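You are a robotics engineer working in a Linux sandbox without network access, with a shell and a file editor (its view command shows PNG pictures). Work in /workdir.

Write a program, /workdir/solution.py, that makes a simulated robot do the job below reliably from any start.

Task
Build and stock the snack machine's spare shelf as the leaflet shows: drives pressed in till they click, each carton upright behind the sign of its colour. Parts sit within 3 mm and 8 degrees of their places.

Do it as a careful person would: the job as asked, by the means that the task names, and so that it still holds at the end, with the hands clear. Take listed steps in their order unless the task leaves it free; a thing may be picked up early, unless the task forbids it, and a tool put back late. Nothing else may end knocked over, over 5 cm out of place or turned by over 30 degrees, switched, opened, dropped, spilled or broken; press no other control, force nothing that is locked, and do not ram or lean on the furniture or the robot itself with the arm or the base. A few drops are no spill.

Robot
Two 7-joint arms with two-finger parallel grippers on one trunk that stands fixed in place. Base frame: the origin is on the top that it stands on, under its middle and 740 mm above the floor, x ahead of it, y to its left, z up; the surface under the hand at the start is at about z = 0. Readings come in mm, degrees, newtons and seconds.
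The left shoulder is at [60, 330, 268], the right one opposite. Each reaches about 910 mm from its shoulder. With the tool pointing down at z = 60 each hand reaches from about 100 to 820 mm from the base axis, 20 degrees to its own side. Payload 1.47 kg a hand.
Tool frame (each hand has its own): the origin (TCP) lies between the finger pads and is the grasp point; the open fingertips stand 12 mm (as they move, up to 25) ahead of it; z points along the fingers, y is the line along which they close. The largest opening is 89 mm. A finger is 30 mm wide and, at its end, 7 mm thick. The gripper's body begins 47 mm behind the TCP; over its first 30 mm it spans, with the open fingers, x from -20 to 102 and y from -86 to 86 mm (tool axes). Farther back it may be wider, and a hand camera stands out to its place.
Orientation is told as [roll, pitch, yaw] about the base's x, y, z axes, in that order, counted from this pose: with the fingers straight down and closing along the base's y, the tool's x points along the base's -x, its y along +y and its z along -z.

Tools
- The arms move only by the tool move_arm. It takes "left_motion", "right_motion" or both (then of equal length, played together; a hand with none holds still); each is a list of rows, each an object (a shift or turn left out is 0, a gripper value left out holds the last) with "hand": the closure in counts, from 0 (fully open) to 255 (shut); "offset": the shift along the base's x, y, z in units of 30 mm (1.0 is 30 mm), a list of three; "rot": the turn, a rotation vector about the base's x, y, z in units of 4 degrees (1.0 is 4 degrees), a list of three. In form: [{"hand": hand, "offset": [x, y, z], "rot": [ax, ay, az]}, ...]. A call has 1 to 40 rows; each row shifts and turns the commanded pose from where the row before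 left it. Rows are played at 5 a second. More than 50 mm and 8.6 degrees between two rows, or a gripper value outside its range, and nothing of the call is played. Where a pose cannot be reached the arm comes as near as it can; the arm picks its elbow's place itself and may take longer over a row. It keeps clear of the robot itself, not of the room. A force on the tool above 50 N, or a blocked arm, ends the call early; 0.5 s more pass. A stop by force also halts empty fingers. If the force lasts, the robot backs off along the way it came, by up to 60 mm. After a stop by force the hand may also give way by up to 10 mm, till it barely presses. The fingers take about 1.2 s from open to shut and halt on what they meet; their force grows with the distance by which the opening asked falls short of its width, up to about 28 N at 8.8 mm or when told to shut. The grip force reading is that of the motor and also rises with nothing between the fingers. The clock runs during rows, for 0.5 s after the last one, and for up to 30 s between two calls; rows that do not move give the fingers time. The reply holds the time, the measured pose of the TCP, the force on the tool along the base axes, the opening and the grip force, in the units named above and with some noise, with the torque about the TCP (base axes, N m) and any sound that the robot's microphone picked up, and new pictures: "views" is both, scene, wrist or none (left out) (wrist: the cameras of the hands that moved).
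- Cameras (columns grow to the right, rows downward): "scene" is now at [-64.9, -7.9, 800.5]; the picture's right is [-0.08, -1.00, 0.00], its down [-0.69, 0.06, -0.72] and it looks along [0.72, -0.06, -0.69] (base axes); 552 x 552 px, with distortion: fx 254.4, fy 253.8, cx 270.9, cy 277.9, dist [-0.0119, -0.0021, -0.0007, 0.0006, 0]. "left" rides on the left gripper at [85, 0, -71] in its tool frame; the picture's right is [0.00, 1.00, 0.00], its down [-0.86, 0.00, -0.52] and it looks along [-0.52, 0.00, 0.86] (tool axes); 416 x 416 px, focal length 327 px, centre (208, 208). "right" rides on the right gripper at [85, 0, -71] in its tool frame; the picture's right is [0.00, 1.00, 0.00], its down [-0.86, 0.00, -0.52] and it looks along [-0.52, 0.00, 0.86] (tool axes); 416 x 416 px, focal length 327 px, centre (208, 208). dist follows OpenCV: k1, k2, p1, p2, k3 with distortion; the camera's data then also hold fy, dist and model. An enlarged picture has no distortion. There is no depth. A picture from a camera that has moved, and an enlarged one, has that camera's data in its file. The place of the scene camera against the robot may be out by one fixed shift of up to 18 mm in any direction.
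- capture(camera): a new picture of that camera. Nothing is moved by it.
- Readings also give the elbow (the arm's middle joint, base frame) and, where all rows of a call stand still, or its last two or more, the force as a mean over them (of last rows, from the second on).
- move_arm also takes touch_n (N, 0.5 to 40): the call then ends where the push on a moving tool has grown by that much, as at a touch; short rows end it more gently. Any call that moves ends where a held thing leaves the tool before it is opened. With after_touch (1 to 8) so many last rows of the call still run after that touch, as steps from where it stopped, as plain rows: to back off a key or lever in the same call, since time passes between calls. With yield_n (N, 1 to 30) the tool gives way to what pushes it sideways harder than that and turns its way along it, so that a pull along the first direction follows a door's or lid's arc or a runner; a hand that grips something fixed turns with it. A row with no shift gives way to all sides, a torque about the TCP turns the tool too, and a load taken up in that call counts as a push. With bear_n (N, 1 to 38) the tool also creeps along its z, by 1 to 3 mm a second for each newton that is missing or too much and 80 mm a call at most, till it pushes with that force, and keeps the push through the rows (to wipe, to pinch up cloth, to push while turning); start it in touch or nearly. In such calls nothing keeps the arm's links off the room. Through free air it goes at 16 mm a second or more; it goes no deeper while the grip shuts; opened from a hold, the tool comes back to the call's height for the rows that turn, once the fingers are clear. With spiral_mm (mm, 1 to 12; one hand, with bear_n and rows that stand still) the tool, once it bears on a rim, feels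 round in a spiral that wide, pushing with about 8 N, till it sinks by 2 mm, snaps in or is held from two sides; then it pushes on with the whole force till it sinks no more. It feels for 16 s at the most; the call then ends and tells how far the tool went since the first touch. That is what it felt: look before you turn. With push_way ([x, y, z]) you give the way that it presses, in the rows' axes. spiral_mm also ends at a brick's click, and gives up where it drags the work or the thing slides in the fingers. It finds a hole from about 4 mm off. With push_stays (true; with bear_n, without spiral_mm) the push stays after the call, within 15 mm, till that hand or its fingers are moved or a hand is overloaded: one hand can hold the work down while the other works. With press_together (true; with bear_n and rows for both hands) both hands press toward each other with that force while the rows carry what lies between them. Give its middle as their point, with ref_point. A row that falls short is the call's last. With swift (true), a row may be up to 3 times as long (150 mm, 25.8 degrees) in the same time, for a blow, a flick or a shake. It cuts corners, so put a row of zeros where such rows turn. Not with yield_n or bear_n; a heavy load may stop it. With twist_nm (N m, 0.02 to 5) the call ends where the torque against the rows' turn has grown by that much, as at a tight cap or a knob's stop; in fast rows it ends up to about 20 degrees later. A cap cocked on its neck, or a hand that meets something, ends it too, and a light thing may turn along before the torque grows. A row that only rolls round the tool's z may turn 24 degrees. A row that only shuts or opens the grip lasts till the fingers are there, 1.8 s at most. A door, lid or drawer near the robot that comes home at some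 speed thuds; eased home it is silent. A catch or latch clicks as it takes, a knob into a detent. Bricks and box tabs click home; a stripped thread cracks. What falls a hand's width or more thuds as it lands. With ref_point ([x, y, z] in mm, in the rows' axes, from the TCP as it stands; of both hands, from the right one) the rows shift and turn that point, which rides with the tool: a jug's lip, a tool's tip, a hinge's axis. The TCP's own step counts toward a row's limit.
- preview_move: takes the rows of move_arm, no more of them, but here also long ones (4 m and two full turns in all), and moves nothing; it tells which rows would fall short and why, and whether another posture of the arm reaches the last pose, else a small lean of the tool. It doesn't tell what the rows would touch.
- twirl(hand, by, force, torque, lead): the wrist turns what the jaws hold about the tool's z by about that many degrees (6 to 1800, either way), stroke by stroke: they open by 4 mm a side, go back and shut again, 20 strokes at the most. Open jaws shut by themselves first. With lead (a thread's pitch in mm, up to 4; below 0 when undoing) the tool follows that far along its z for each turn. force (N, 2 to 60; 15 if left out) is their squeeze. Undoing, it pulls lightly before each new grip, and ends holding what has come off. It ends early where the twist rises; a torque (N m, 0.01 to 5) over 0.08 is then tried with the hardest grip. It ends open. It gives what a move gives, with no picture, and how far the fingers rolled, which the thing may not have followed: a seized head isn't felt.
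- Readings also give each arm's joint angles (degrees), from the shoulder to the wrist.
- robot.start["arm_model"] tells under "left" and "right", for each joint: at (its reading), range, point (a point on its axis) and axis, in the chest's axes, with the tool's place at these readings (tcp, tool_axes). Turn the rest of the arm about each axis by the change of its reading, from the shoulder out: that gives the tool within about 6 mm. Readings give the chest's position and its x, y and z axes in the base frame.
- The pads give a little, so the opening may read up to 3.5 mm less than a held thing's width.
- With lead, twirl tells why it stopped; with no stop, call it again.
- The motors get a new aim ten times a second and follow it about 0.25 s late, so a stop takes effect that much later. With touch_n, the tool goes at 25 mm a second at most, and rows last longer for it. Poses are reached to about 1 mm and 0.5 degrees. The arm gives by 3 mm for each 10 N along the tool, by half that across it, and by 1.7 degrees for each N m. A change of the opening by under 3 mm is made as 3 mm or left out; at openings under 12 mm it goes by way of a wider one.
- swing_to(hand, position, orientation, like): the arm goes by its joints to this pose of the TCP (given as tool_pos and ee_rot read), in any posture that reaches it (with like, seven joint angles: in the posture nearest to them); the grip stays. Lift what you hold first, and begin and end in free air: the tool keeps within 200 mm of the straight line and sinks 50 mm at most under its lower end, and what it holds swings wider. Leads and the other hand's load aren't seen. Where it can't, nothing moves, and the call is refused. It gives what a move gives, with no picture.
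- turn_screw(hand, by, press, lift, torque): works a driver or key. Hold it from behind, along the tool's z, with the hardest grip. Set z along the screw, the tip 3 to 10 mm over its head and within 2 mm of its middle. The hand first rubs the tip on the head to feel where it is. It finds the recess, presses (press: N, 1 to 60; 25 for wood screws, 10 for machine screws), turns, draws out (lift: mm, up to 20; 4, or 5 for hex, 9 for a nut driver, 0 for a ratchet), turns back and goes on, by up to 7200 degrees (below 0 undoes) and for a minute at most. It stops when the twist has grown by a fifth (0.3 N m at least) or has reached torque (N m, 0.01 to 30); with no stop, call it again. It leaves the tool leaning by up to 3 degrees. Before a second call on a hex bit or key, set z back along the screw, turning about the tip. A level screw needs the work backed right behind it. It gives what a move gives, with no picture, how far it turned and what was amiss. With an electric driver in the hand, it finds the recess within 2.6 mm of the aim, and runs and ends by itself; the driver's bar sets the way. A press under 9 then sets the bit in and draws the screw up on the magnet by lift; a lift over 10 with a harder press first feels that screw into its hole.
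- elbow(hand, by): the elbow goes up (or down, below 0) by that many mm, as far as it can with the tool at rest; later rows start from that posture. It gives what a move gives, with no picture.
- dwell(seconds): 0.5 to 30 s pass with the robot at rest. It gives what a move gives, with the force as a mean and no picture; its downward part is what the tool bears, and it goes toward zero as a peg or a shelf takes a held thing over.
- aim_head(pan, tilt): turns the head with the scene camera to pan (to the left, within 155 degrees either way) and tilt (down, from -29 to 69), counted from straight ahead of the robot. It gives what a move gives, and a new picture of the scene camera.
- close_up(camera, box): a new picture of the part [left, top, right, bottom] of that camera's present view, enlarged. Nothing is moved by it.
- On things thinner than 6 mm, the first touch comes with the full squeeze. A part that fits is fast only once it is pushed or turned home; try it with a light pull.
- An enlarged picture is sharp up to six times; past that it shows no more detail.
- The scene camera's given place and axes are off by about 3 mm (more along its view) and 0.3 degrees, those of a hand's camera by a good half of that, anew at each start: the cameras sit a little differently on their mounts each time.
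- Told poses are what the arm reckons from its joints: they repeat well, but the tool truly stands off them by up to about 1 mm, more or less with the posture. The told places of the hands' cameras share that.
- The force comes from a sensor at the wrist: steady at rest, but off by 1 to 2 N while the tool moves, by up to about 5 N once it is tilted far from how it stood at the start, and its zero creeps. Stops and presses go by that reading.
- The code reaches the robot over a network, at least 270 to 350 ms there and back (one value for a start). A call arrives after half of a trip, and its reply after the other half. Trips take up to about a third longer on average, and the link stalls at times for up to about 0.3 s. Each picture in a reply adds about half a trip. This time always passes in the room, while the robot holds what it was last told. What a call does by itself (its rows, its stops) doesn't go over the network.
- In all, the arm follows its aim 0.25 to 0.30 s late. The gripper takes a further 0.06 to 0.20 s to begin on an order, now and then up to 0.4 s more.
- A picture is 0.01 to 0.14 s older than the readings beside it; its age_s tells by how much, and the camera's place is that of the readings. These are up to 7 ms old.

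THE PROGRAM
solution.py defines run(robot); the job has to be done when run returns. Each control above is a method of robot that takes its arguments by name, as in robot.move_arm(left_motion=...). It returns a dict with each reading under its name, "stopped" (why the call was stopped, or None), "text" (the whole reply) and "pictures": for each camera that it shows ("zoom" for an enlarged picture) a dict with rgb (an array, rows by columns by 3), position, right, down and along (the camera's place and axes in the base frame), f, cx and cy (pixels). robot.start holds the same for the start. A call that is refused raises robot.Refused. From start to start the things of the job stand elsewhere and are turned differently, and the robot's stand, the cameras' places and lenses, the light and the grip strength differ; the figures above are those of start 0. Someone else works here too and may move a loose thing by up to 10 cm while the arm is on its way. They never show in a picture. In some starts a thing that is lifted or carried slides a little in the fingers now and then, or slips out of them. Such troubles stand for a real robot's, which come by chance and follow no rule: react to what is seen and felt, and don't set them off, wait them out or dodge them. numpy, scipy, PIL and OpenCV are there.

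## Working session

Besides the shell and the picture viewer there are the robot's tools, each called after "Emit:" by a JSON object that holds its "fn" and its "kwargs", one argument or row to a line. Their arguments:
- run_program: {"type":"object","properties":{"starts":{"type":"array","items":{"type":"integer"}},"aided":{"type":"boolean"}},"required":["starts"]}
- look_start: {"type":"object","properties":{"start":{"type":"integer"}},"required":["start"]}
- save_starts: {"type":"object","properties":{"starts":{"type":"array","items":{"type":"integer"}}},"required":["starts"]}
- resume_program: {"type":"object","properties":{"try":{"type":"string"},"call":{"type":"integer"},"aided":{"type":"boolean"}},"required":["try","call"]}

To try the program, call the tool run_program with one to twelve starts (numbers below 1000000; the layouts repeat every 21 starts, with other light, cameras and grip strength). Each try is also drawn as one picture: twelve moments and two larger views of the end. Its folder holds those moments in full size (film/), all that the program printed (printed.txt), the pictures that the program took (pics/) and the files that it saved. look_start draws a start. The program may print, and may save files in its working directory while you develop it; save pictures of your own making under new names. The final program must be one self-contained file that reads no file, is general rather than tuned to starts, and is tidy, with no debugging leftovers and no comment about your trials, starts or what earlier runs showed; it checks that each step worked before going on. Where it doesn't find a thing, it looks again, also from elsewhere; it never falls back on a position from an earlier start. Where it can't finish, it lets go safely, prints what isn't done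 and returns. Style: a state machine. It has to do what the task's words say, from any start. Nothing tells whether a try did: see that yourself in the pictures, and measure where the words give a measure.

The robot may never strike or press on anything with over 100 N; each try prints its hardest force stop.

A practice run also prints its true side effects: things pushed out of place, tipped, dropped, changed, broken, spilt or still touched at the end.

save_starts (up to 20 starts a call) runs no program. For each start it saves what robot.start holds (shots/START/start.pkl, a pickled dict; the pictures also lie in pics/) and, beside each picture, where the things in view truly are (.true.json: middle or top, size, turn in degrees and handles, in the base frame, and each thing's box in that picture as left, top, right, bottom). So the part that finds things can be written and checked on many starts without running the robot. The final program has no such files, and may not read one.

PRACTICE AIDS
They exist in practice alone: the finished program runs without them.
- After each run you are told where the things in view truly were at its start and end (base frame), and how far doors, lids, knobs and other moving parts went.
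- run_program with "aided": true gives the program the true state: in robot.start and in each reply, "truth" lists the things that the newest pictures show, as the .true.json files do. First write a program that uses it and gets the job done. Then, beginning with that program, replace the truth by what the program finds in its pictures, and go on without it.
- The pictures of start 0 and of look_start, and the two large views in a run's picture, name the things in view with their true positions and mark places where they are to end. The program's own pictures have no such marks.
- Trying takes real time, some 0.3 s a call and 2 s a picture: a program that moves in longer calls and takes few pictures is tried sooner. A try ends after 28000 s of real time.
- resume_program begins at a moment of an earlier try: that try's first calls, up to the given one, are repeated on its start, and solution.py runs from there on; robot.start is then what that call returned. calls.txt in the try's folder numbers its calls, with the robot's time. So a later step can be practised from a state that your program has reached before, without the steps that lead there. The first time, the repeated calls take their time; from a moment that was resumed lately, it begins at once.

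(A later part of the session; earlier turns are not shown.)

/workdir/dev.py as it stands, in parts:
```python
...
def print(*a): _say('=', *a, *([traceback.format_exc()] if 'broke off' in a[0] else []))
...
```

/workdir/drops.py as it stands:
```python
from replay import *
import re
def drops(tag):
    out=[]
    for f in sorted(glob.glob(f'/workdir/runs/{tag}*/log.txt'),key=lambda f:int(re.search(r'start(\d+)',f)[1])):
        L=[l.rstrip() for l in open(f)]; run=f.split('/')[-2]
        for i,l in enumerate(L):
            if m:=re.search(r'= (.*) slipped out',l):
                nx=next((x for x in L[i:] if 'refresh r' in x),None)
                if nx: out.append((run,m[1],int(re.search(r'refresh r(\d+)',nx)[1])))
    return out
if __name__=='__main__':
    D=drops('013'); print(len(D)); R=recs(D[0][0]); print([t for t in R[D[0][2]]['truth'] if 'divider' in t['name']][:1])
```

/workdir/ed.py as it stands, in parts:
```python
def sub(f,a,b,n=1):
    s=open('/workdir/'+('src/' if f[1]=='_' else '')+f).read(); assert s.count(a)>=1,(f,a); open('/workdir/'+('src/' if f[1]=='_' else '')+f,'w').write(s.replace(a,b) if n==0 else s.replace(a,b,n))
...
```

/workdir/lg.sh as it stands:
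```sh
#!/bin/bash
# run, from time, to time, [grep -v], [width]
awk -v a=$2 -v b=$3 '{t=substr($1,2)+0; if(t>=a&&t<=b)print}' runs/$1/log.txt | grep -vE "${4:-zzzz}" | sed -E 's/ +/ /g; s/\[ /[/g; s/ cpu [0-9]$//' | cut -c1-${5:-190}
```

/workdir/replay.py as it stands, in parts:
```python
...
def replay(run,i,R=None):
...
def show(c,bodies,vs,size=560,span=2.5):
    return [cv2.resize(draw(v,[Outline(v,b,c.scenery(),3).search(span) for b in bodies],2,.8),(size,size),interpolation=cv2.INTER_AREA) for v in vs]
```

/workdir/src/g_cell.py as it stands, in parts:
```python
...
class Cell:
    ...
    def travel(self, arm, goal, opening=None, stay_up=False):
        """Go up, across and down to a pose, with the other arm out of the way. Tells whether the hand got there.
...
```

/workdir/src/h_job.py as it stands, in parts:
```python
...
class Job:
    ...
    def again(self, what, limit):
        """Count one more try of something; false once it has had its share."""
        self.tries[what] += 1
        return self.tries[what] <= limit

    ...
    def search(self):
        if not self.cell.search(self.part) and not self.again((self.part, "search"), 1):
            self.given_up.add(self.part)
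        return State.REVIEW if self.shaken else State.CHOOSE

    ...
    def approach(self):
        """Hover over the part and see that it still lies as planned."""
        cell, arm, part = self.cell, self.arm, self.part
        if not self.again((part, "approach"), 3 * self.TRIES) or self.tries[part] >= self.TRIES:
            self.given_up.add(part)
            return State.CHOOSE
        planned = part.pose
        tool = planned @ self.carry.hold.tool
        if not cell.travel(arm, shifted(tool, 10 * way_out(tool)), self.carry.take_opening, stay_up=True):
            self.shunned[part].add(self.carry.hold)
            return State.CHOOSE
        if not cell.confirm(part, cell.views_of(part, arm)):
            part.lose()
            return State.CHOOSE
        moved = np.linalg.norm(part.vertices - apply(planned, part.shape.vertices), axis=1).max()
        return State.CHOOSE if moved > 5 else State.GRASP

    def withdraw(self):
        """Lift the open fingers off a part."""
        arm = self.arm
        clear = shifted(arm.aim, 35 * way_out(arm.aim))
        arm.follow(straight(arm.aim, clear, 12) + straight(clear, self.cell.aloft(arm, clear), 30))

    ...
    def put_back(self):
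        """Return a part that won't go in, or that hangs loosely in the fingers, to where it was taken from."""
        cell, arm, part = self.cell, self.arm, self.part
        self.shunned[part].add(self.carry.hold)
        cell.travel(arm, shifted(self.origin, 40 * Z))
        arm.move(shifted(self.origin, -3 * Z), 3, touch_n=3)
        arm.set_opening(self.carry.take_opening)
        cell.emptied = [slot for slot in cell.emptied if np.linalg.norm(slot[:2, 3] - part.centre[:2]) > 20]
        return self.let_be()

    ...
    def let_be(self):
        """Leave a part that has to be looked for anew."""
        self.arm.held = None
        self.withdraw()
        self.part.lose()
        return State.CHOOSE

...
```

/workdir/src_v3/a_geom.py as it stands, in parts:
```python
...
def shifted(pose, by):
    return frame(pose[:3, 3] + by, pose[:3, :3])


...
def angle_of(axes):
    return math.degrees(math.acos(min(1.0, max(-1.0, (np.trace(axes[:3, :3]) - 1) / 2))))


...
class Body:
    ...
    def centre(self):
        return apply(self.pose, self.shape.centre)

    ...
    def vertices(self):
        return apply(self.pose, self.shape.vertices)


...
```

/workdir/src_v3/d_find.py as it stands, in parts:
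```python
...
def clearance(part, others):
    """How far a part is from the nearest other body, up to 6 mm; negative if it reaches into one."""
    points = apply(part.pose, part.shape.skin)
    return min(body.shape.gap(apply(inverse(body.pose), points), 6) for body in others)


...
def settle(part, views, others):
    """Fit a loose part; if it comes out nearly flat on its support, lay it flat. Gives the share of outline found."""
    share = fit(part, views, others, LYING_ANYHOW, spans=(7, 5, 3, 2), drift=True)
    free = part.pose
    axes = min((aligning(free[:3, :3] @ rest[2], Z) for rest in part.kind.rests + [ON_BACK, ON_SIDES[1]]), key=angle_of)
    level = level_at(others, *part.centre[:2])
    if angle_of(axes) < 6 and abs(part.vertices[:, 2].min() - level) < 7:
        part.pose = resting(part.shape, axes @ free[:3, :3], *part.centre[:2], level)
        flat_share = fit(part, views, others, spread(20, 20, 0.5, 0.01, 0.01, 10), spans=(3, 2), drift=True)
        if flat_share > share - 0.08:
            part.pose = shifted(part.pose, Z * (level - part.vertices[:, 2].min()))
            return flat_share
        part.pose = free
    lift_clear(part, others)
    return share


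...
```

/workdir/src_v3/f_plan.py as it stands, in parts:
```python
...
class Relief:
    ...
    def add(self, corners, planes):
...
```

View /workdir/v/a.png

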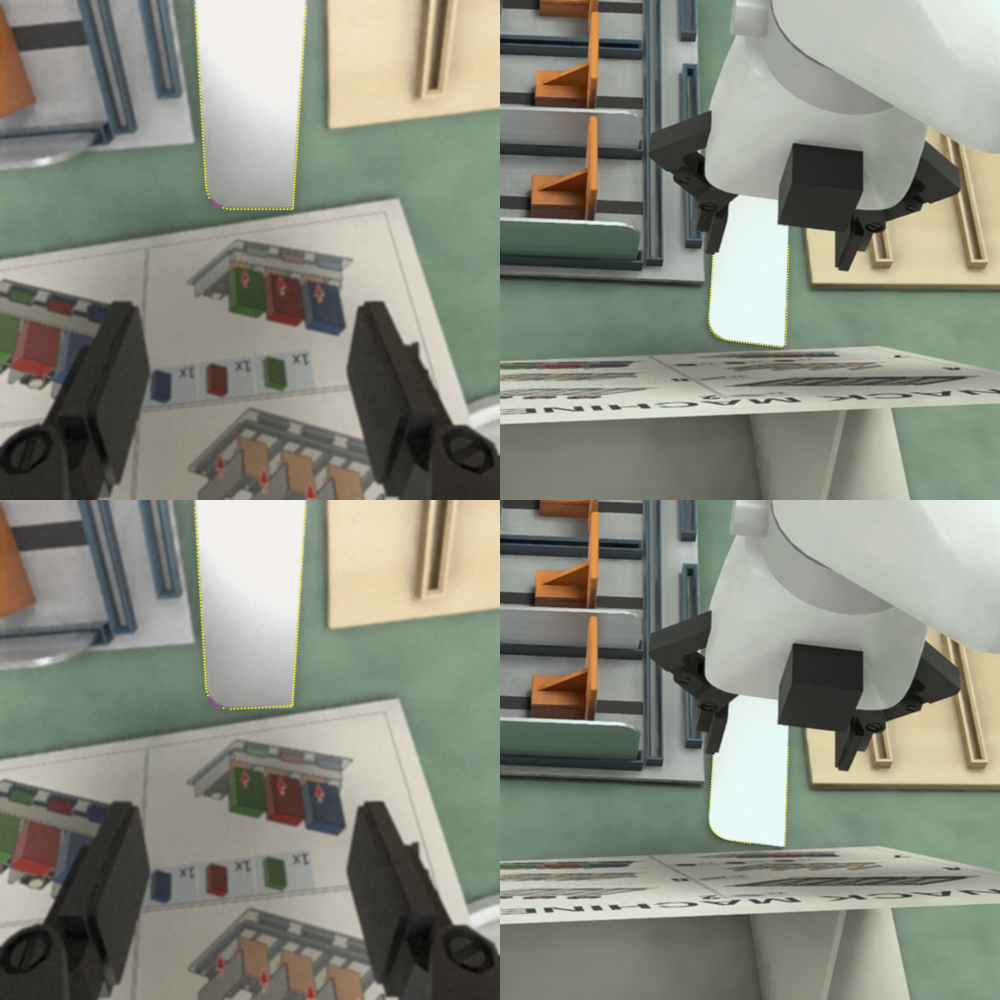

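```bash
cd /workdir; python3 - <<'E'
from ed import *
sub('d_find.py','''    if angle_of(axes) < 6 and abs(part.vertices[:, 2].min() - level) < 7:''','''    if angle_of(axes) < 15 and abs(part.vertices[:, 2].min() - level) < 7:''')
sub('d_find.py','''        if flat_share > share - 0.08:
''','''        if flat_share > share - 0.08 if angle_of(axes) < 6 else flat_share > share - 0.02 and clearance(part, others) > -2:
''')
sub('h_job.py','''        cell.emptied = [slot for slot in cell.emptied if np.linalg.norm(slot[:2, 3] - part.centre[:2]) > 20]
''','')
sub('h_job.py','''        cell, arm, part = self.cell, self.arm, self.part
        self.shunned[part].add(self.carry.hold)
        cell.travel(arm, shifted(self.origin, 40 * Z))''','''        arm = self.arm
        self.shunned[self.part].add(self.carry.hold)
        self.cell.travel(arm, shifted(self.origin, 40 * Z))''')
sub('h_job.py','''        """Leave a part that has to be looked for anew."""
''','''        """Leave a part that has to be looked for anew; it may be back in the slot that it came from."""
        self.cell.emptied = [slot for slot in self.cell.emptied if math.dist(slot[:2, 3], self.part.centre[:2]) > 25]
''')
sub('h_job.py','''        if not self.cell.search(self.part) and not self.again((self.part, "search"), 1):
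            self.given_up.add(self.part)
''','''        if not self.cell.search(self.part):
            self.cell.emptied.clear()
            if not self.again((self.part, "search"), 1):
                self.given_up.add(self.part)
''')
E
./lg.sh 021_start53 540 2300 'follow_deck|confirm.*True|sight_load|ALIGN|INSERT|RELEASE|CHECK|sits_right|refresh r[0-9]* found \||SEARCH >|> SEARCH|= |APPROACH > GRASP' 200 | head -75
```

```text
[550 #230] GRASP > CARRY_OVER width 2.8 F [0.1 0. -1.1] grip 24.6
[555 #233] INJECTED drop divider row 5 of 24 [453. -164.5 144.1]
[555 #233] CARRY_OVER > LOST width 0.0 F [0. -0.1 -0.6] grip 23.2
[557 #234] LOST > CHOOSE
[573 #241] refresh r61 found divider [454.3 -162.1 15.4] [-0.0, 0.97, 0.24] | missing 
[573 #241] trays [-0.2 -0.1 -0.1] [0.4 1.4 0.5] MOVED
[583 #245] REVIEW > CHOOSE
[583 #245] CHOOSE > APPROACH divider [454.3 -162.1 15.4] left to relay [510. 0. 125.4] cost 5.1 w48 open 64/60 tilt 14/45 tcp [57. 23.5 24. ]
[599 #250] APPROACH > CHOOSE
[599 #250] CHOOSE > APPROACH divider [456.3 -162.8 13.2] left to relay [510. 0. 125.4] cost 5.1 w48 open 64/60 tilt 14/45 tcp [57. 23.5 24. ]
[612 #256] APPROACH > CHOOSE
[612 #256] CHOOSE > APPROACH divider [456.8 -163.1 16.5] left to relay [510. 0. 125.4] cost 5.1 w48 open 64/60 tilt 14/45 tcp [57. 23.5 24. ]
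[630 #264] GRASP > HAND_OVER width 48.0 F [-0.3 -0.2 -0.4] grip 27.7
[654 #270] HAND_OVER > CARRY_OVER width 2.8 F [0. 0. -0.3] grip 24.9
[685 #284] touch right at [547.6 -62. 49.3] short [0.3 0.6 11.3] F [-0.6 -0.3 0.6] T [-0.04, 0.05, 0.0]
[689 #289] CHOOSE > APPROACH divider [419.6 -414.5 32. ] right to place [554.3 -147.7 6.7] cost 0.3 w3 open 31/15 tilt 0/0 tcp [0. 0. 44.1]
[714 #298] GRASP > CARRY_OVER width 2.8 F [-0.5 0.2 -1.1] grip 24.5
[744 #311] touch right at [554.1 -147.3 51. ] short [0.1 0.3 12.6] F [-0.5 -0.1 0.1] T [-0.04, -0.08, 0.0]
[749 #316] CHOOSE > APPROACH divider [419.4 -293.7 32. ] right to place [541.5 22.4 6.7] cost 0.3 w3 open 31/15 tilt 1/0 tcp [0. 0. 44.1]
[773 #324] GRASP > CARRY_OVER width 2.8 F [-0.6 0. -1. ] grip 25.3
[796 #336] touch right at [541.3 22.2 50.5] short [0.1 0.2 10.9] F [-0.8 -0.4 0.1] T [-0.02, -0.05, 0.04]
[801 #341] CHOOSE > APPROACH divider [419.6 -353.7 32. ] right to place [534.8 106.5 6.7] cost 0.5 w3 open 31/15 tilt 1/0 tcp [0. 0. 44.1]
[822 #349] GRASP > CARRY_OVER width 2.8 F [-0.4 0.3 -1.1] grip 24.6
[830 #352] INJECTED drop divider row 13 of 15 [535.1 105.7 144.3]
[830 #352] CARRY_OVER > LOST width 0.0 F [-0.4 0.1 -0.2] grip 22.9
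[831 #353] LOST > CHOOSE
[836 #356] trays [-0. -0.4 -0.1] [0.3 -2.4 0. ] 
[852 #362] refresh r99 found divider [513.7 151.7 10.3] [-0.01, -1.0, 0.02] | missing 
[870 #367] REVIEW > CHOOSE
[870 #367] CHOOSE > APPROACH divider [513.7 151.7 10.3] left to relay [510. 0. 125.4] cost 5.4 w48 open 64/60 tilt 1/45 tcp [-57. -23.5 24. ]
[895 #374] touch left at [569.7 163.2 27.8] short [0. 0.1 3.8] F [-0.3 0.5 1. ] T [-0.04, -0.06, -0.02]
[900 #377] GRASP > HAND_OVER width 48.0 F [-0.4 0.3 -0.1] grip 27.3
[924 #384] HAND_OVER > CARRY_OVER width 2.8 F [-0.2 0.3 -0.2] grip 25.3
[954 #398] touch right at [536.4 107.2 49.6] short [0.5 0.5 11.6] F [-0.6 -0.2 0. ] T [-0.02, -0.03, 0.0]
[958 #403] CHOOSE > APPROACH guard [539.6 -325.3 25. ] right to place [468.8 -26.4 6.7] cost 1.7 w4 open 32/13 tilt 0/0 tcp [0. 0. 43.7]
[981 #411] GRASP > CARRY_OVER width 4.0 F [0. 0.3 -1.1] grip 25.2
[986 #414] INJECTED drop guard row 0 of 25 [536.3 -312.7 137.3]
[986 #414] CARRY_OVER > LOST width 0.0 F [-0.5 0.5 -0.6] grip 23.4
[988 #415] LOST > CHOOSE
[994 #419] trays [0.1 0.5 0.1] [-0. -0. -0.] 
[1009 #425] refresh r118 found | missing guard
[1029 #431] refresh r122 found | missing guard
[1050 #439] refresh r123 found | missing guard
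[1066 #446] refresh r124 found | missing guard
[1086 #451] refresh r125 found | missing guard
[1096 #455] refresh r126 found | missing guard
[1117 #464] refresh r127 found | missing guard
[1134 #470] refresh r131 found | missing guard
[1156 #477] refresh r134 found | missing guard
[1176 #483] refresh r135 found | missing guard
[1182 #486] trays [0. 0. 0.] [0. 0. 0.] 
[1197 #492] refresh r136 found | missing guard
[1218 #499] refresh r140 found | missing guard
[1239 #507] refresh r141 found | missing guard
[1256 #514] refresh r142 found | missing guard
[1276 #519] refresh r143 found | missing guard
[1286 #523] refresh r144 found | missing guard
[1306 #531] refresh r145 found | missing guard
[1324 #537] refresh r149 found | missing guard
[1347 #545] refresh r152 found | missing guard
[1368 #551] refresh r153 found | missing guard
[1368 #551] CHOOSE > APPROACH red sign [599.4 -410.1 22. ] right to place [443.7 -28.4 6.7] cost 1.5 w3 open 31/15 tilt 0/0 tcp [0. 0. 37.6]
[1385 #558] GRASP > CARRY_OVER width 2.8 F [-1. 0.6 -1. ] grip 24.6
[1388 #559] ! move_arm None | thud
[1391 #561] INJECTED drop red sign row 7 of 14 [513.8 -202.6 134.7]
[1391 #561] CARRY_OVER > LOST width 0.0 F [-0.7 0.3 -0.7] grip 23.0
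[1393 #562] LOST > CHOOSE
[1409 #570] refresh r155 found red sign [530.3 -237.4 23.5] [-0.03, 0.29, 0.96] | missing guard
[1409 #570] trays [-0.1 -0. -0. ] [-1.9 0.4 -0.6] MOVED
[1409 #570] CHOOSE > APPROACH red sign [530.3 -237.4 23.5] right to place [443.7 -28.4 6.7] cost 2.5 w3 open 31/15 tilt 17/0 tcp [0. 0. 43.1]
[1428 #576] pinch failed 8.0 3
[1432 #578] GRASP > CHOOSE width 31.6 F [-1. 0.4 -1.1] grip 0.0
[1445 #585] refresh r158 found red sign [528. -237.4 28.1] [-0.0, 0.32, 0.95] | missing guard
[1445 #585] trays [-0.1 0. -0. ] [-1.3 -0.6 0.9] MOVED
[1445 #585] CHOOSE > APPROACH red sign [528. -237.4 28.1] right to place [443.7 -28.4 6.7] cost 1.8 w3 open 31/15 tilt 18/0 tcp [0. 0. 37.6]
```

```bash
cd /workdir; sed -n '/    def lines(self, count)/,/^def whiteness/p' src/d_find.py; python3 - <<'E'
from sheet import *
c,p,vs,r=replay('021_start53',118)
print([ (t['name'],t['centre'],t.get('tilt'),t.get('yaw')) for t in r['truth'] if 'guard' in t['name']][-1])
cv2.imwrite('v/a.png',np.hstack(show(c,[],vs,450)))
E
```

```text
    def lines(self, count):
        """The ends, as rays, of the longest straight edges; those that nothing known explains come first."""
        detector = cv2.createLineSegmentDetector(cv2.LSD_REFINE_STD, 1.0, quant=1.2)
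        found = [detector.detect(np.uint8(layer.clip(0, 255)))[0] for layer in cv2.split(self.view.rgb)]
        ends = np.vstack([np.zeros((0, 2, 2))] + [lines.reshape(-1, 2, 2) for lines in found if lines is not None])
        along = ends[:, 1] - ends[:, 0]
        points = ends[:, :1] + along[:, None] * np.linspace(0.1, 0.9, 9)[:, None]
        worth = np.linalg.norm(along, axis=1) * self.read(self.edges, points, self.bin_of(along)[:, None]).mean(1)
        chosen = []
        for index in np.argsort(-worth):
            if len(chosen) < count and worth[index] > 7 and all(
                    np.abs(np.sort(ends[index], 0) - np.sort(ends[other], 0)).max() > 5 for other in chosen):
                chosen.append(index)
        return self.view.rays(ends[chosen])

    def read(self, layers, pixels, *layer):
        cells = np.clip(pixels + 0.5, 0, self.view.size - 1).astype(np.int32)
        return layers[(*layer, cells[..., 1], cells[..., 0])] * self.view.inside(pixels)

    def score(self, centres, lengths, heights):
        """How well rectangles, given by their middles and half sides, suit the picture."""
        signs = np.array([(-1, -1), (1, -1), (1, 1), (-1, 1)])
        corners = self.view.project(centres[:, None] + signs[:, :1] * lengths[:, None] + signs[:, 1:] * heights[:, None])
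        sides = np.roll(corners, -1, 1) - corners
        points = corners[:, :, None] + sides[:, :, None] * np.linspace(0.1, 0.9, 8)[:, None]
        outline = self.read(self.edges, points, self.bin_of(sides)[..., None]).mean(2) @ (0.3, 0.2, 0.3, 0.2)
        spots = np.array([((1 - a) * (1 - b), a * (1 - b), a * b, (1 - a) * b)
                          for a in np.linspace(0.08, 0.92, 7) for b in (0.25, 0.5, 0.75)])
        breadth = np.abs(sides[:, 0, 0] * sides[:, 1, 1] - sides[:, 0, 1] * sides[:, 1, 0]) / np.linalg.norm(sides[:, 0], axis=1).clip(1)
        return outline + self.read(self.face, spots @ corners).mean(1) * np.clip((breadth - 6) / 12, 0, 1)


def edges_in_space(first, second):
    """The lines, as pairs of end points, on which the straight edges of two views meet just over the table."""
    for a, b in itertools.product(first.lines(45), second.lines(45)):
        normals = [unit(np.cross(*rays)) for rays in (a, b)]
        if np.linalg.norm(np.cross(*normals)) > 0.08:
            along, gap = unit(np.cross(*normals)), second.view.origin - first.view.origin
            ends = np.vstack([first.view.origin + a * (gap @ normals[1] / (a @ normals[1]))[:, None],
                              second.view.origin - b * (gap @ normals[0] / (b @ normals[0]))[:, None]])
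            at = ends @ along
            if -6 < ends[:, 2].min() and ends[:, 2].max() < 135 and np.ptp(at[:2]) + np.ptp(at[2:]) > 1.3 * np.ptp(at):
                yield ends[at.argmin()], ends[at.argmax()]


def plates_along(line, size):
    """All the rectangles of this size that have the line in one of their sides, as middles and half sides."""
    along, seen = unit(line[1] - line[0]), np.linalg.norm(line[1] - line[0])
    for side, depth in (size, size[::-1]):
        if 0.3 * side < seen < side + 8:
            rolls = np.linspace(0, 2 * math.pi, int(1.6 * depth), endpoint=False)[:, None]
            out = np.hstack([np.cos(rolls), np.sin(rolls)]) @ aligning(Z, along)[:, :2].T * depth / 2
            for slide in np.linspace(-1, 1, 2 * int(abs(side - seen) / 8) + 3) * (abs(side - seen) / 2 + 1):
                halves = [np.broadcast_to(along * side / 2, out.shape), out]
                yield np.stack([np.mean(line, 0) + slide * along + out, *(halves if side == size[0] else halves[::-1])], 1)


def locate_plate(part, views, others, slots):
    """Find a thin part in any attitude from its straight edges, or else in one of these slots. Sets its pose, or None."""
    traces = [Traces(view, part.colour, others) for view in views]
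    size = (part.shape.high - part.shape.low)[[0, 2]]
    plates = np.vstack([np.zeros((0, 3, 3))] + [plates for pair in itertools.combinations(traces, 2)
                                                for line in edges_in_space(*pair) for plates in plates_along(line, size)])
    foot = plates[:, 0, 2] - np.abs(plates[:, 1:, 2]).sum(1)
    plates = plates[(foot > -6) & (foot < 75)]

    def score(plates):
        return np.mean([trace.score(*plates.transpose(1, 0, 2)) for trace in traces], axis=0)

    guesses = [(slot @ frame(axes=turn(X, lean)), IN_SLOT, 0.45) for slot in slots for lean in (0, 6, -6)]
    scores = np.concatenate([score(some) for some in np.array_split(plates, len(plates) // 20000 + 1)])
    for _ in range(5):
        if scores.max(initial=0) < 0.1:
            break
        centre, length, height = plates[np.argmax(scores)]
        scores[np.linalg.norm(np.abs(plates) - np.abs(plates[np.argmax(scores)]), axis=2).max(1) < 7] = -1
        axes = np.column_stack([unit(length), unit(np.cross(height, length)), unit(height)])
        guesses.append((frame(centre - height, axes), LYING_ANYHOW, 1.22))
    best = (0, None)
    for part.pose, deviation, least in guesses:
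        share = fit(part, views, others, deviation, spans=(5, 3, 2), drift=True)
        worth = score(np.array([[part.centre, *(part.pose[:3, [0, 2]] * size / 2).T]]))[0] + share
        if share > 0.6 and worth > least and worth - least / 2 > best[0] and is_borne(part, others):
            best = worth - least / 2, part.pose
    part.pose = best[1]


def whiteness(part, views):
('front guard', [540.0, -326.0, 25.0], 0, 90.0)
```

View /workdir/v/a.png

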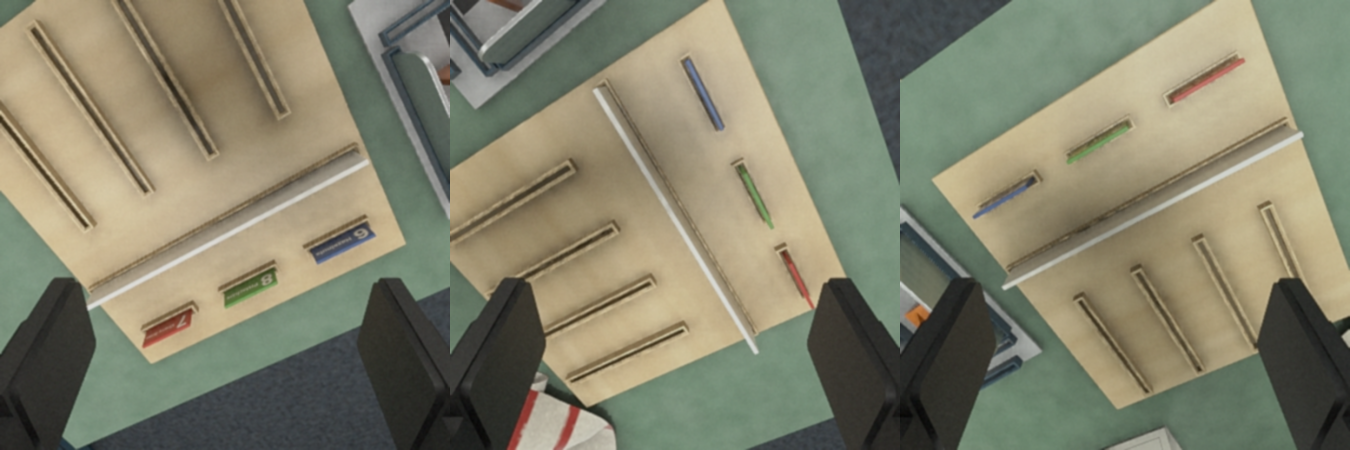

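```bash
cd /workdir; grep -n "CHOOSE > CHOOSE\|SEARCH >" runs/021_start55/log.txt | head -4; ./lg.sh 021_start55 100 460 'follow_deck|sight_load|ALIGN|INSERT|RELEASE|CHECK|sits_right|touch|= |GRASP|CARRY|snap|PRESS' 220 | head -30; echo; grep -h "sits_right.*False" runs/021_start{46,50,55}/log.txt | cut -c1-150 | sed -E 's/ +/ /g'
```

```text
95:[299 #129] SEARCH > CHOOSE  cpu 2
130:[372 #169] CHOOSE > CHOOSE  cpu 109
134:[421 #178] SEARCH > CHOOSE  cpu 1
249:[768 #355] SEARCH > CHOOSE  cpu 1
[106 #36] confirm r10 drive True 0.98 [589.8 320.3 27.5] moved [-0.3 0.1 -0.3 0. -0. 0.4] | none near
[145 #54] CHOOSE > APPROACH drive [590. 234.9 27.5] left to place [379.8 13.3 6.6] cost 0.9 w30 open 46/42 tilt 0/0 tcp [0. 0. 37.4]
[155 #58] confirm r17 drive True 0.93 [589.8 235.3 27.5] moved [-0.2 0.4 -0.3 0. -0. 0.1] | none near
[189 #76] CHOOSE > APPROACH drive [606.9 166.7 23. ] left to stage [590. 140. 8.] cost 7.8 w44 open 60/56 tilt 30/60 tcp [0. 20.4 28.8]
[198 #79] confirm r24 drive True 0.96 [606.9 167.4 23. ] moved [-0. 0.7 -0.5 0. 0. 0.2] | err [-0.1 0. -0.3] tilt 90 yaw -1.0
[231 #96] confirm r27 drive True 0.99 [589.5 139. 27.5] moved [-0.5 -1. -0.2 0. -0. -0.2] | err [-0.3 -0.4 -0.5] tilt 0 yaw 120.0
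[231 #96] CHOOSE > APPROACH drive [589.5 139. 27.5] left to place [374.9 -71.5 6.6] cost 0.9 w30 open 46/42 tilt 0/0 tcp [0. 0. 37.4]
[237 #99] confirm r28 drive True 0.95 [588.9 139.2 27.5] moved [-0.6 0.2 -0.3 -0. 0. -0.2] | err [0.2 0. -0.5] tilt 0 yaw 120.0
[277 #117] CHOOSE > SEARCH
[288 #123] trays [0.3 -0.1 0.1] [-0. -0.1 0.1] 
[299 #129] confirm r36 pusher True 0.98 [502.3 308.4 39.1] moved [-0.4 0. -0.4 0. -0. 0.4] | err [0.7 0.4 0.1] tilt 0 yaw 125.0
[299 #129] refresh r35 found pusher [659.2 251.2 35.9] [0.09, -0.21, 0.97] | missing 
[299 #129] SEARCH > CHOOSE
[299 #129] CHOOSE > APPROACH pusher [502.3 308.4 39.1] left to place [446.3 9.4 6.6] cost 1.2 w5 open 21/17 tilt 0/0 tcp [-19.2 -17.6 58.5]
[304 #132] confirm r37 pusher True 0.99 [502.3 308.9 39.1] moved [0. 0.5 -0.4 -0. -0. 0.2] | err [1.2 0. 0.1] tilt 0 yaw 125.0
[332 #149] CHOOSE > APPROACH pusher [659.2 251.2 35.9] left to place [440.8 -75.8 6.6] cost 1.3 w5 open 21/17 tilt 13/0 tcp [-19.2 -17.6 58.5]
[339 #152] confirm r44 pusher True 0.97 [659.3 251.6 35.9] moved [0.1 0.4 -1.1 -0.1 -0.2 -0.3] | err [-0.6 -0.2 0.9] tilt 13 yaw -114.0
[372 #169] CHOOSE > CHOOSE cpu 109
[372 #169] CHOOSE > SEARCH
[406 #172] trays [0. 0. -0.] [-0.1 -0. 0. ] 
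[421 #178] refresh r51 found pusher [618.6 10.1 31.1] | missing 
[421 #178] SEARCH > CHOOSE
[421 #178] CHOOSE > APPROACH pusher [618.6 10.1 31.1] left to place [435.8 -160.3 6.6] cost 1.2 w5 open 21/17 tilt 0/0 tcp [19.2 -17.6 58.5]
[434 #183] confirm r52 pusher True 1.0 [618.9 10.4 31.1] moved [0.3 0.3 -0.2 0. 0. 0.1] | err [-0. 0.4 0.1] tilt 0 yaw 17.0

[1561 #732] sits_right r204 guard False 0.55 off [-0. 0.2 0. -0.3 0.2 -0.4] | err [-0.4 0.2 -0.2] tilt 0 yaw -160.0
[1568 #710] sits_right r188 guard False 0.35 off [ 0. -0.1 -0. 0.1 -0.1 0.3] | err [ 0.4 0.5 -0.3] tilt 180 yaw 178.0
[1587 #716] sits_right r190 red sign False 0.5 off [ 0.6 1. -0.1 -0.8 0. -0.1] | err [-1.5 -0.6 -0.3] tilt 0 yaw -2.0
[1596 #720] sits_right r192 green sign False 0.25 off [ 0.1 0.9 -0.1 -0.7 -0.1 -0.3] | err [-0.5 -0.3 -0.3] tilt 0 yaw -2.0
[1605 #724] sits_right r194 blue sign False 0.2 off [-0.2 1. -0.1 -0.7 0. 0.2] | err [-0.5 -0.9 -0.4] tilt 0 yaw -2.0
[1054 #502] sits_right r140 red sign False 0.3 off [-0.3 0.6 -0. -0.1 0.2 0.2] | err [ 0.1 0.1 -0.3] tilt 0 yaw 86.0
[1291 #597] sits_right r178 guard False 1.0 off [ 0.1 -3.9 -0.1 1.1 -0.4 -0.1] | err [-0.1 2.3 -0.3] tilt 9 yaw 87.0
```

```bash
cd /workdir; ./lg.sh 021_start55 1000 1135 'follow_deck|sight_load|sits_right.*True|touch|= |CARRY' 190 | grep "green\|APPROACH" | head -14; echo;  ./lg.sh 021_start48 1040 1095 'follow_deck|sight_load|sits_right.*True|touch|= |CARRY' 190 | grep "green\|APPROACH" | head; echo;  ./lg.sh 021_start48 700 830 'follow_deck|sits_right.*True|= |CARRY|ALIGN > INS|confirm.*(sign|guard)' 190 | head -24
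```

```text
[1005 #483] refresh r128 found | missing green carton
[1020 #490] refresh r129 found | missing green carton
[1036 #496] refresh r130 found green carton [516. 7.9 49.6] [0.02, 0.08, -1.0] | missing 
[1065 #506] CHOOSE > APPROACH green carton [516. 7.9 49.6] left to stage [596.2 1.1 32.9] cost 12.0 w30 open 46/42 tilt 42/50 tcp [-34.5 0. 6.3] cpu 11
[1085 #510] confirm r144 green carton True 0.51 [513.3 9.6 48.4] moved [-2.8 1.9 -1.1 1.9 2. -1.4] | err [-0.7 -13. 6.1] tilt 27 yaw 87.0
[1085 #510] APPROACH > CHOOSE
[1085 #510] CHOOSE > APPROACH green carton [513.3 9.6 48.4] left to stage [620. 7.5 32.9] cost 11.9 w30 open 46/42 tilt 40/50 tcp [-34.5 0. 6.3] cpu 13
[1101 #513] confirm r145 green carton True 0.61 [505.4 10.1 51.8] moved [-7. 0.2 4.9 0.9 11.9 1.1] | err [-0.3 -5.5 2.6] tilt 27 yaw 87.0
[1101 #513] APPROACH > CHOOSE
[1101 #513] CHOOSE > APPROACH green carton [505.4 10.1 51.8] left to stage [620. 7.5 32.9] cost 12.1 w30 open 46/42 tilt 43/50 tcp [-34.5 0. 6.3] cpu 11
[1115 #516] confirm r146 green carton True 0.97 [500.4 9.7 55. ] moved [-4.5 -0.4 4. 0.1 8.4 0.8] | err [0.3 0.1 1.2] tilt 27 yaw 87.0
[1115 #516] APPROACH > CHOOSE
[1115 #516] CHOOSE > APPROACH green carton [500.4 9.7 55. ] left to stage [620. 7.5 32.9] cost 12.4 w30 open 46/42 tilt 47/50 tcp [-34.5 0. 6.3] cpu 11
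[1129 #519] confirm r147 green carton True 0.98 [500.2 9.9 55.4] moved [-0.1 0.2 0.4 0.2 0.1 -0.2] | err [0.1 0.4 0.9] tilt 27 yaw 87.0

[1043 #477] refresh r129 found green sign [555.7 -60.4 20.5] | missing 
[1061 #483] CHOOSE > APPROACH green sign [555.7 -60.4 20.5] left to place [557. -61.1 6.7] cost 5.1 w3 open 13/13 tilt 1/0 tcp [0. 0. 37.6]
[1068 #486] confirm r144 green sign True 0.96 [557.6 -61.3 24.2] moved [2.5 -0.8 0.5 -0.5 8.7 -0.5] | err [1.1 -0.3 3.5] tilt 0 yaw -179.0
[1068 #486] APPROACH > CHOOSE
[1068 #486] CHOOSE > APPROACH green sign [557.6 -61.3 24.2] right to place [557. -61.1 6.7] cost 5.1 w3 open 13/13 tilt 1/10 tcp [-13.6 0. 45.3]
[1083 #491] confirm r145 green sign True 0.84 [552.9 -61.2 27.9] moved [-4.9 0.2 0.4 -2.3 -2.2 0.1] | err [-3.9 -0.6 6.4] tilt 0 yaw -179.0
[1083 #491] APPROACH > CHOOSE
[1083 #491] CHOOSE > APPROACH green sign [552.9 -61.2 27.9] right to place [557. -61.1 6.7] cost 4.7 w3 open 13/13 tilt 5/10 tcp [-5.5 0. 45.3]
[1087 #494] confirm r146 green sign True 0.84 [555.3 -61.2 26.3] moved [1.9 0.3 -2.2 5.7 15.5 0.7] | err [-2.7 0.1 4.6] tilt 0 yaw -179.0
[1087 #494] APPROACH > CHOOSE

[703 #312] refresh r85 found divider [419.1 -244.4 36.3] | missing 
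[703 #312] SEARCH > CHOOSE
[703 #312] CHOOSE > APPROACH divider [419.1 -244.4 36.3] left to place [598.1 40.1 6.7] cost 0.8 w3 open 31/15 tilt 7/0 tcp [0. 0. 44.1]
[719 #317] confirm r89 divider True 0.94 [419.7 -245. 32. ] moved [0.6 -0.2 -4.3 6.1 -0.5 0.2] | err [0.7 -0. -0. ] tilt 0 yaw 89.0
[719 #317] APPROACH > CHOOSE
[719 #317] CHOOSE > APPROACH divider [419.7 -245. 32. ] right to place [598.1 40.1 6.7] cost 0.8 w3 open 31/15 tilt 0/0 tcp [0. 0. 44.1]
[730 #321] confirm r90 divider True 0.95 [419.5 -245.1 32. ] moved [-0.1 -0.1 0. 0.4 -0. -0.1] | err [0.5 -0.1 0. ] tilt 0 yaw 89.0
[730 #321] APPROACH > GRASP
[750 #330] sight_load r92 0.98 n3 grip [-0.1 -0. 5.9 0.4 -0.1 0.2] deck [470.4 26.7] 0.23 | err [-0.4 0.1 -0.9] tilt 0 yaw 0.0
[758 #335] sight_load r94 0.96 n3 grip [1.1 0.4 7.2 -1.1 -1.3 -0.4] deck [470.2 26.8] 0.23 | err [0.1 -1.3 -1.2] tilt 0 yaw 0.0
[764 #337] touch right at [598.1 41.7 65.6] short [0. 0. 21.6] F [-1.1 -1.4 -0.3] T [-0.05, 0.09, 0.06]
[765 #338] INSERT > ALIGN off seat [0.2 0.3 20.6] F [0.1 -0.4 -0.5]
[766 #341] sight_load r96 0.93 n3 grip [0.6 0.3 10. -1.9 -0.7 -0.4] deck [470.5 26.5] 0.24 | err [0.1 0. -0.5] tilt 2 yaw -1.0
[772 #343] touch right at [597.2 41.9 66.5] short [-0.8 1.1 19.7] F [-0.4 0.2 -0.1] T [-0.01, -0.01, -0.02]
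[774 #344] INSERT > ALIGN off seat [0.8 -1. 18.6] F [0.2 0. -0.5]
[775 #347] sight_load r98 0.94 n3 grip [0.6 0.2 6.1 0.5 -1.2 -0.2] deck [470.5 26.4] 0.28 | err [0.6 -0.4 -0.1] tilt 2 yaw 0.0
[780 #349] touch right at [600.9 41.6 67.7] short [1.1 0.7 24.8] F [-0.3 0.7 1. ] T [-0.1, -0.07, -0.01]
[782 #350] INSERT > ALIGN off seat [0.9 -0.7 19.3] F [0.9 0.1 -0.6]
[783 #353] sight_load r100 0.97 n3 grip [1.5 0.4 6.7 -1.1 -1.9 -0.3] deck [470.5 26.4] 0.29 | err [1.4 -1. -0.9] tilt 1 yaw 0.0
[790 #355] touch right at [597.1 41.2 56.6] short [0.3 -0.7 13.1] F [-0.5 -0.6 0.3] T [0.05, 0.01, 0.01]
[790 #355] INSERT > RELEASE off seat [-1.2 -0.7 -0.9] F [-0.5 -0.6 0.3]
[793 #357] RELEASE > CHECK
[794 #360] CHECK > CHOOSE
[794 #360] CHOOSE > APPROACH guard [539.5 -274.9 25. ] right to place [472.2 -36.5 6.7] cost 1.7 w4 open 32/13 tilt 0/0 tcp [0. 0. 43.7]
```

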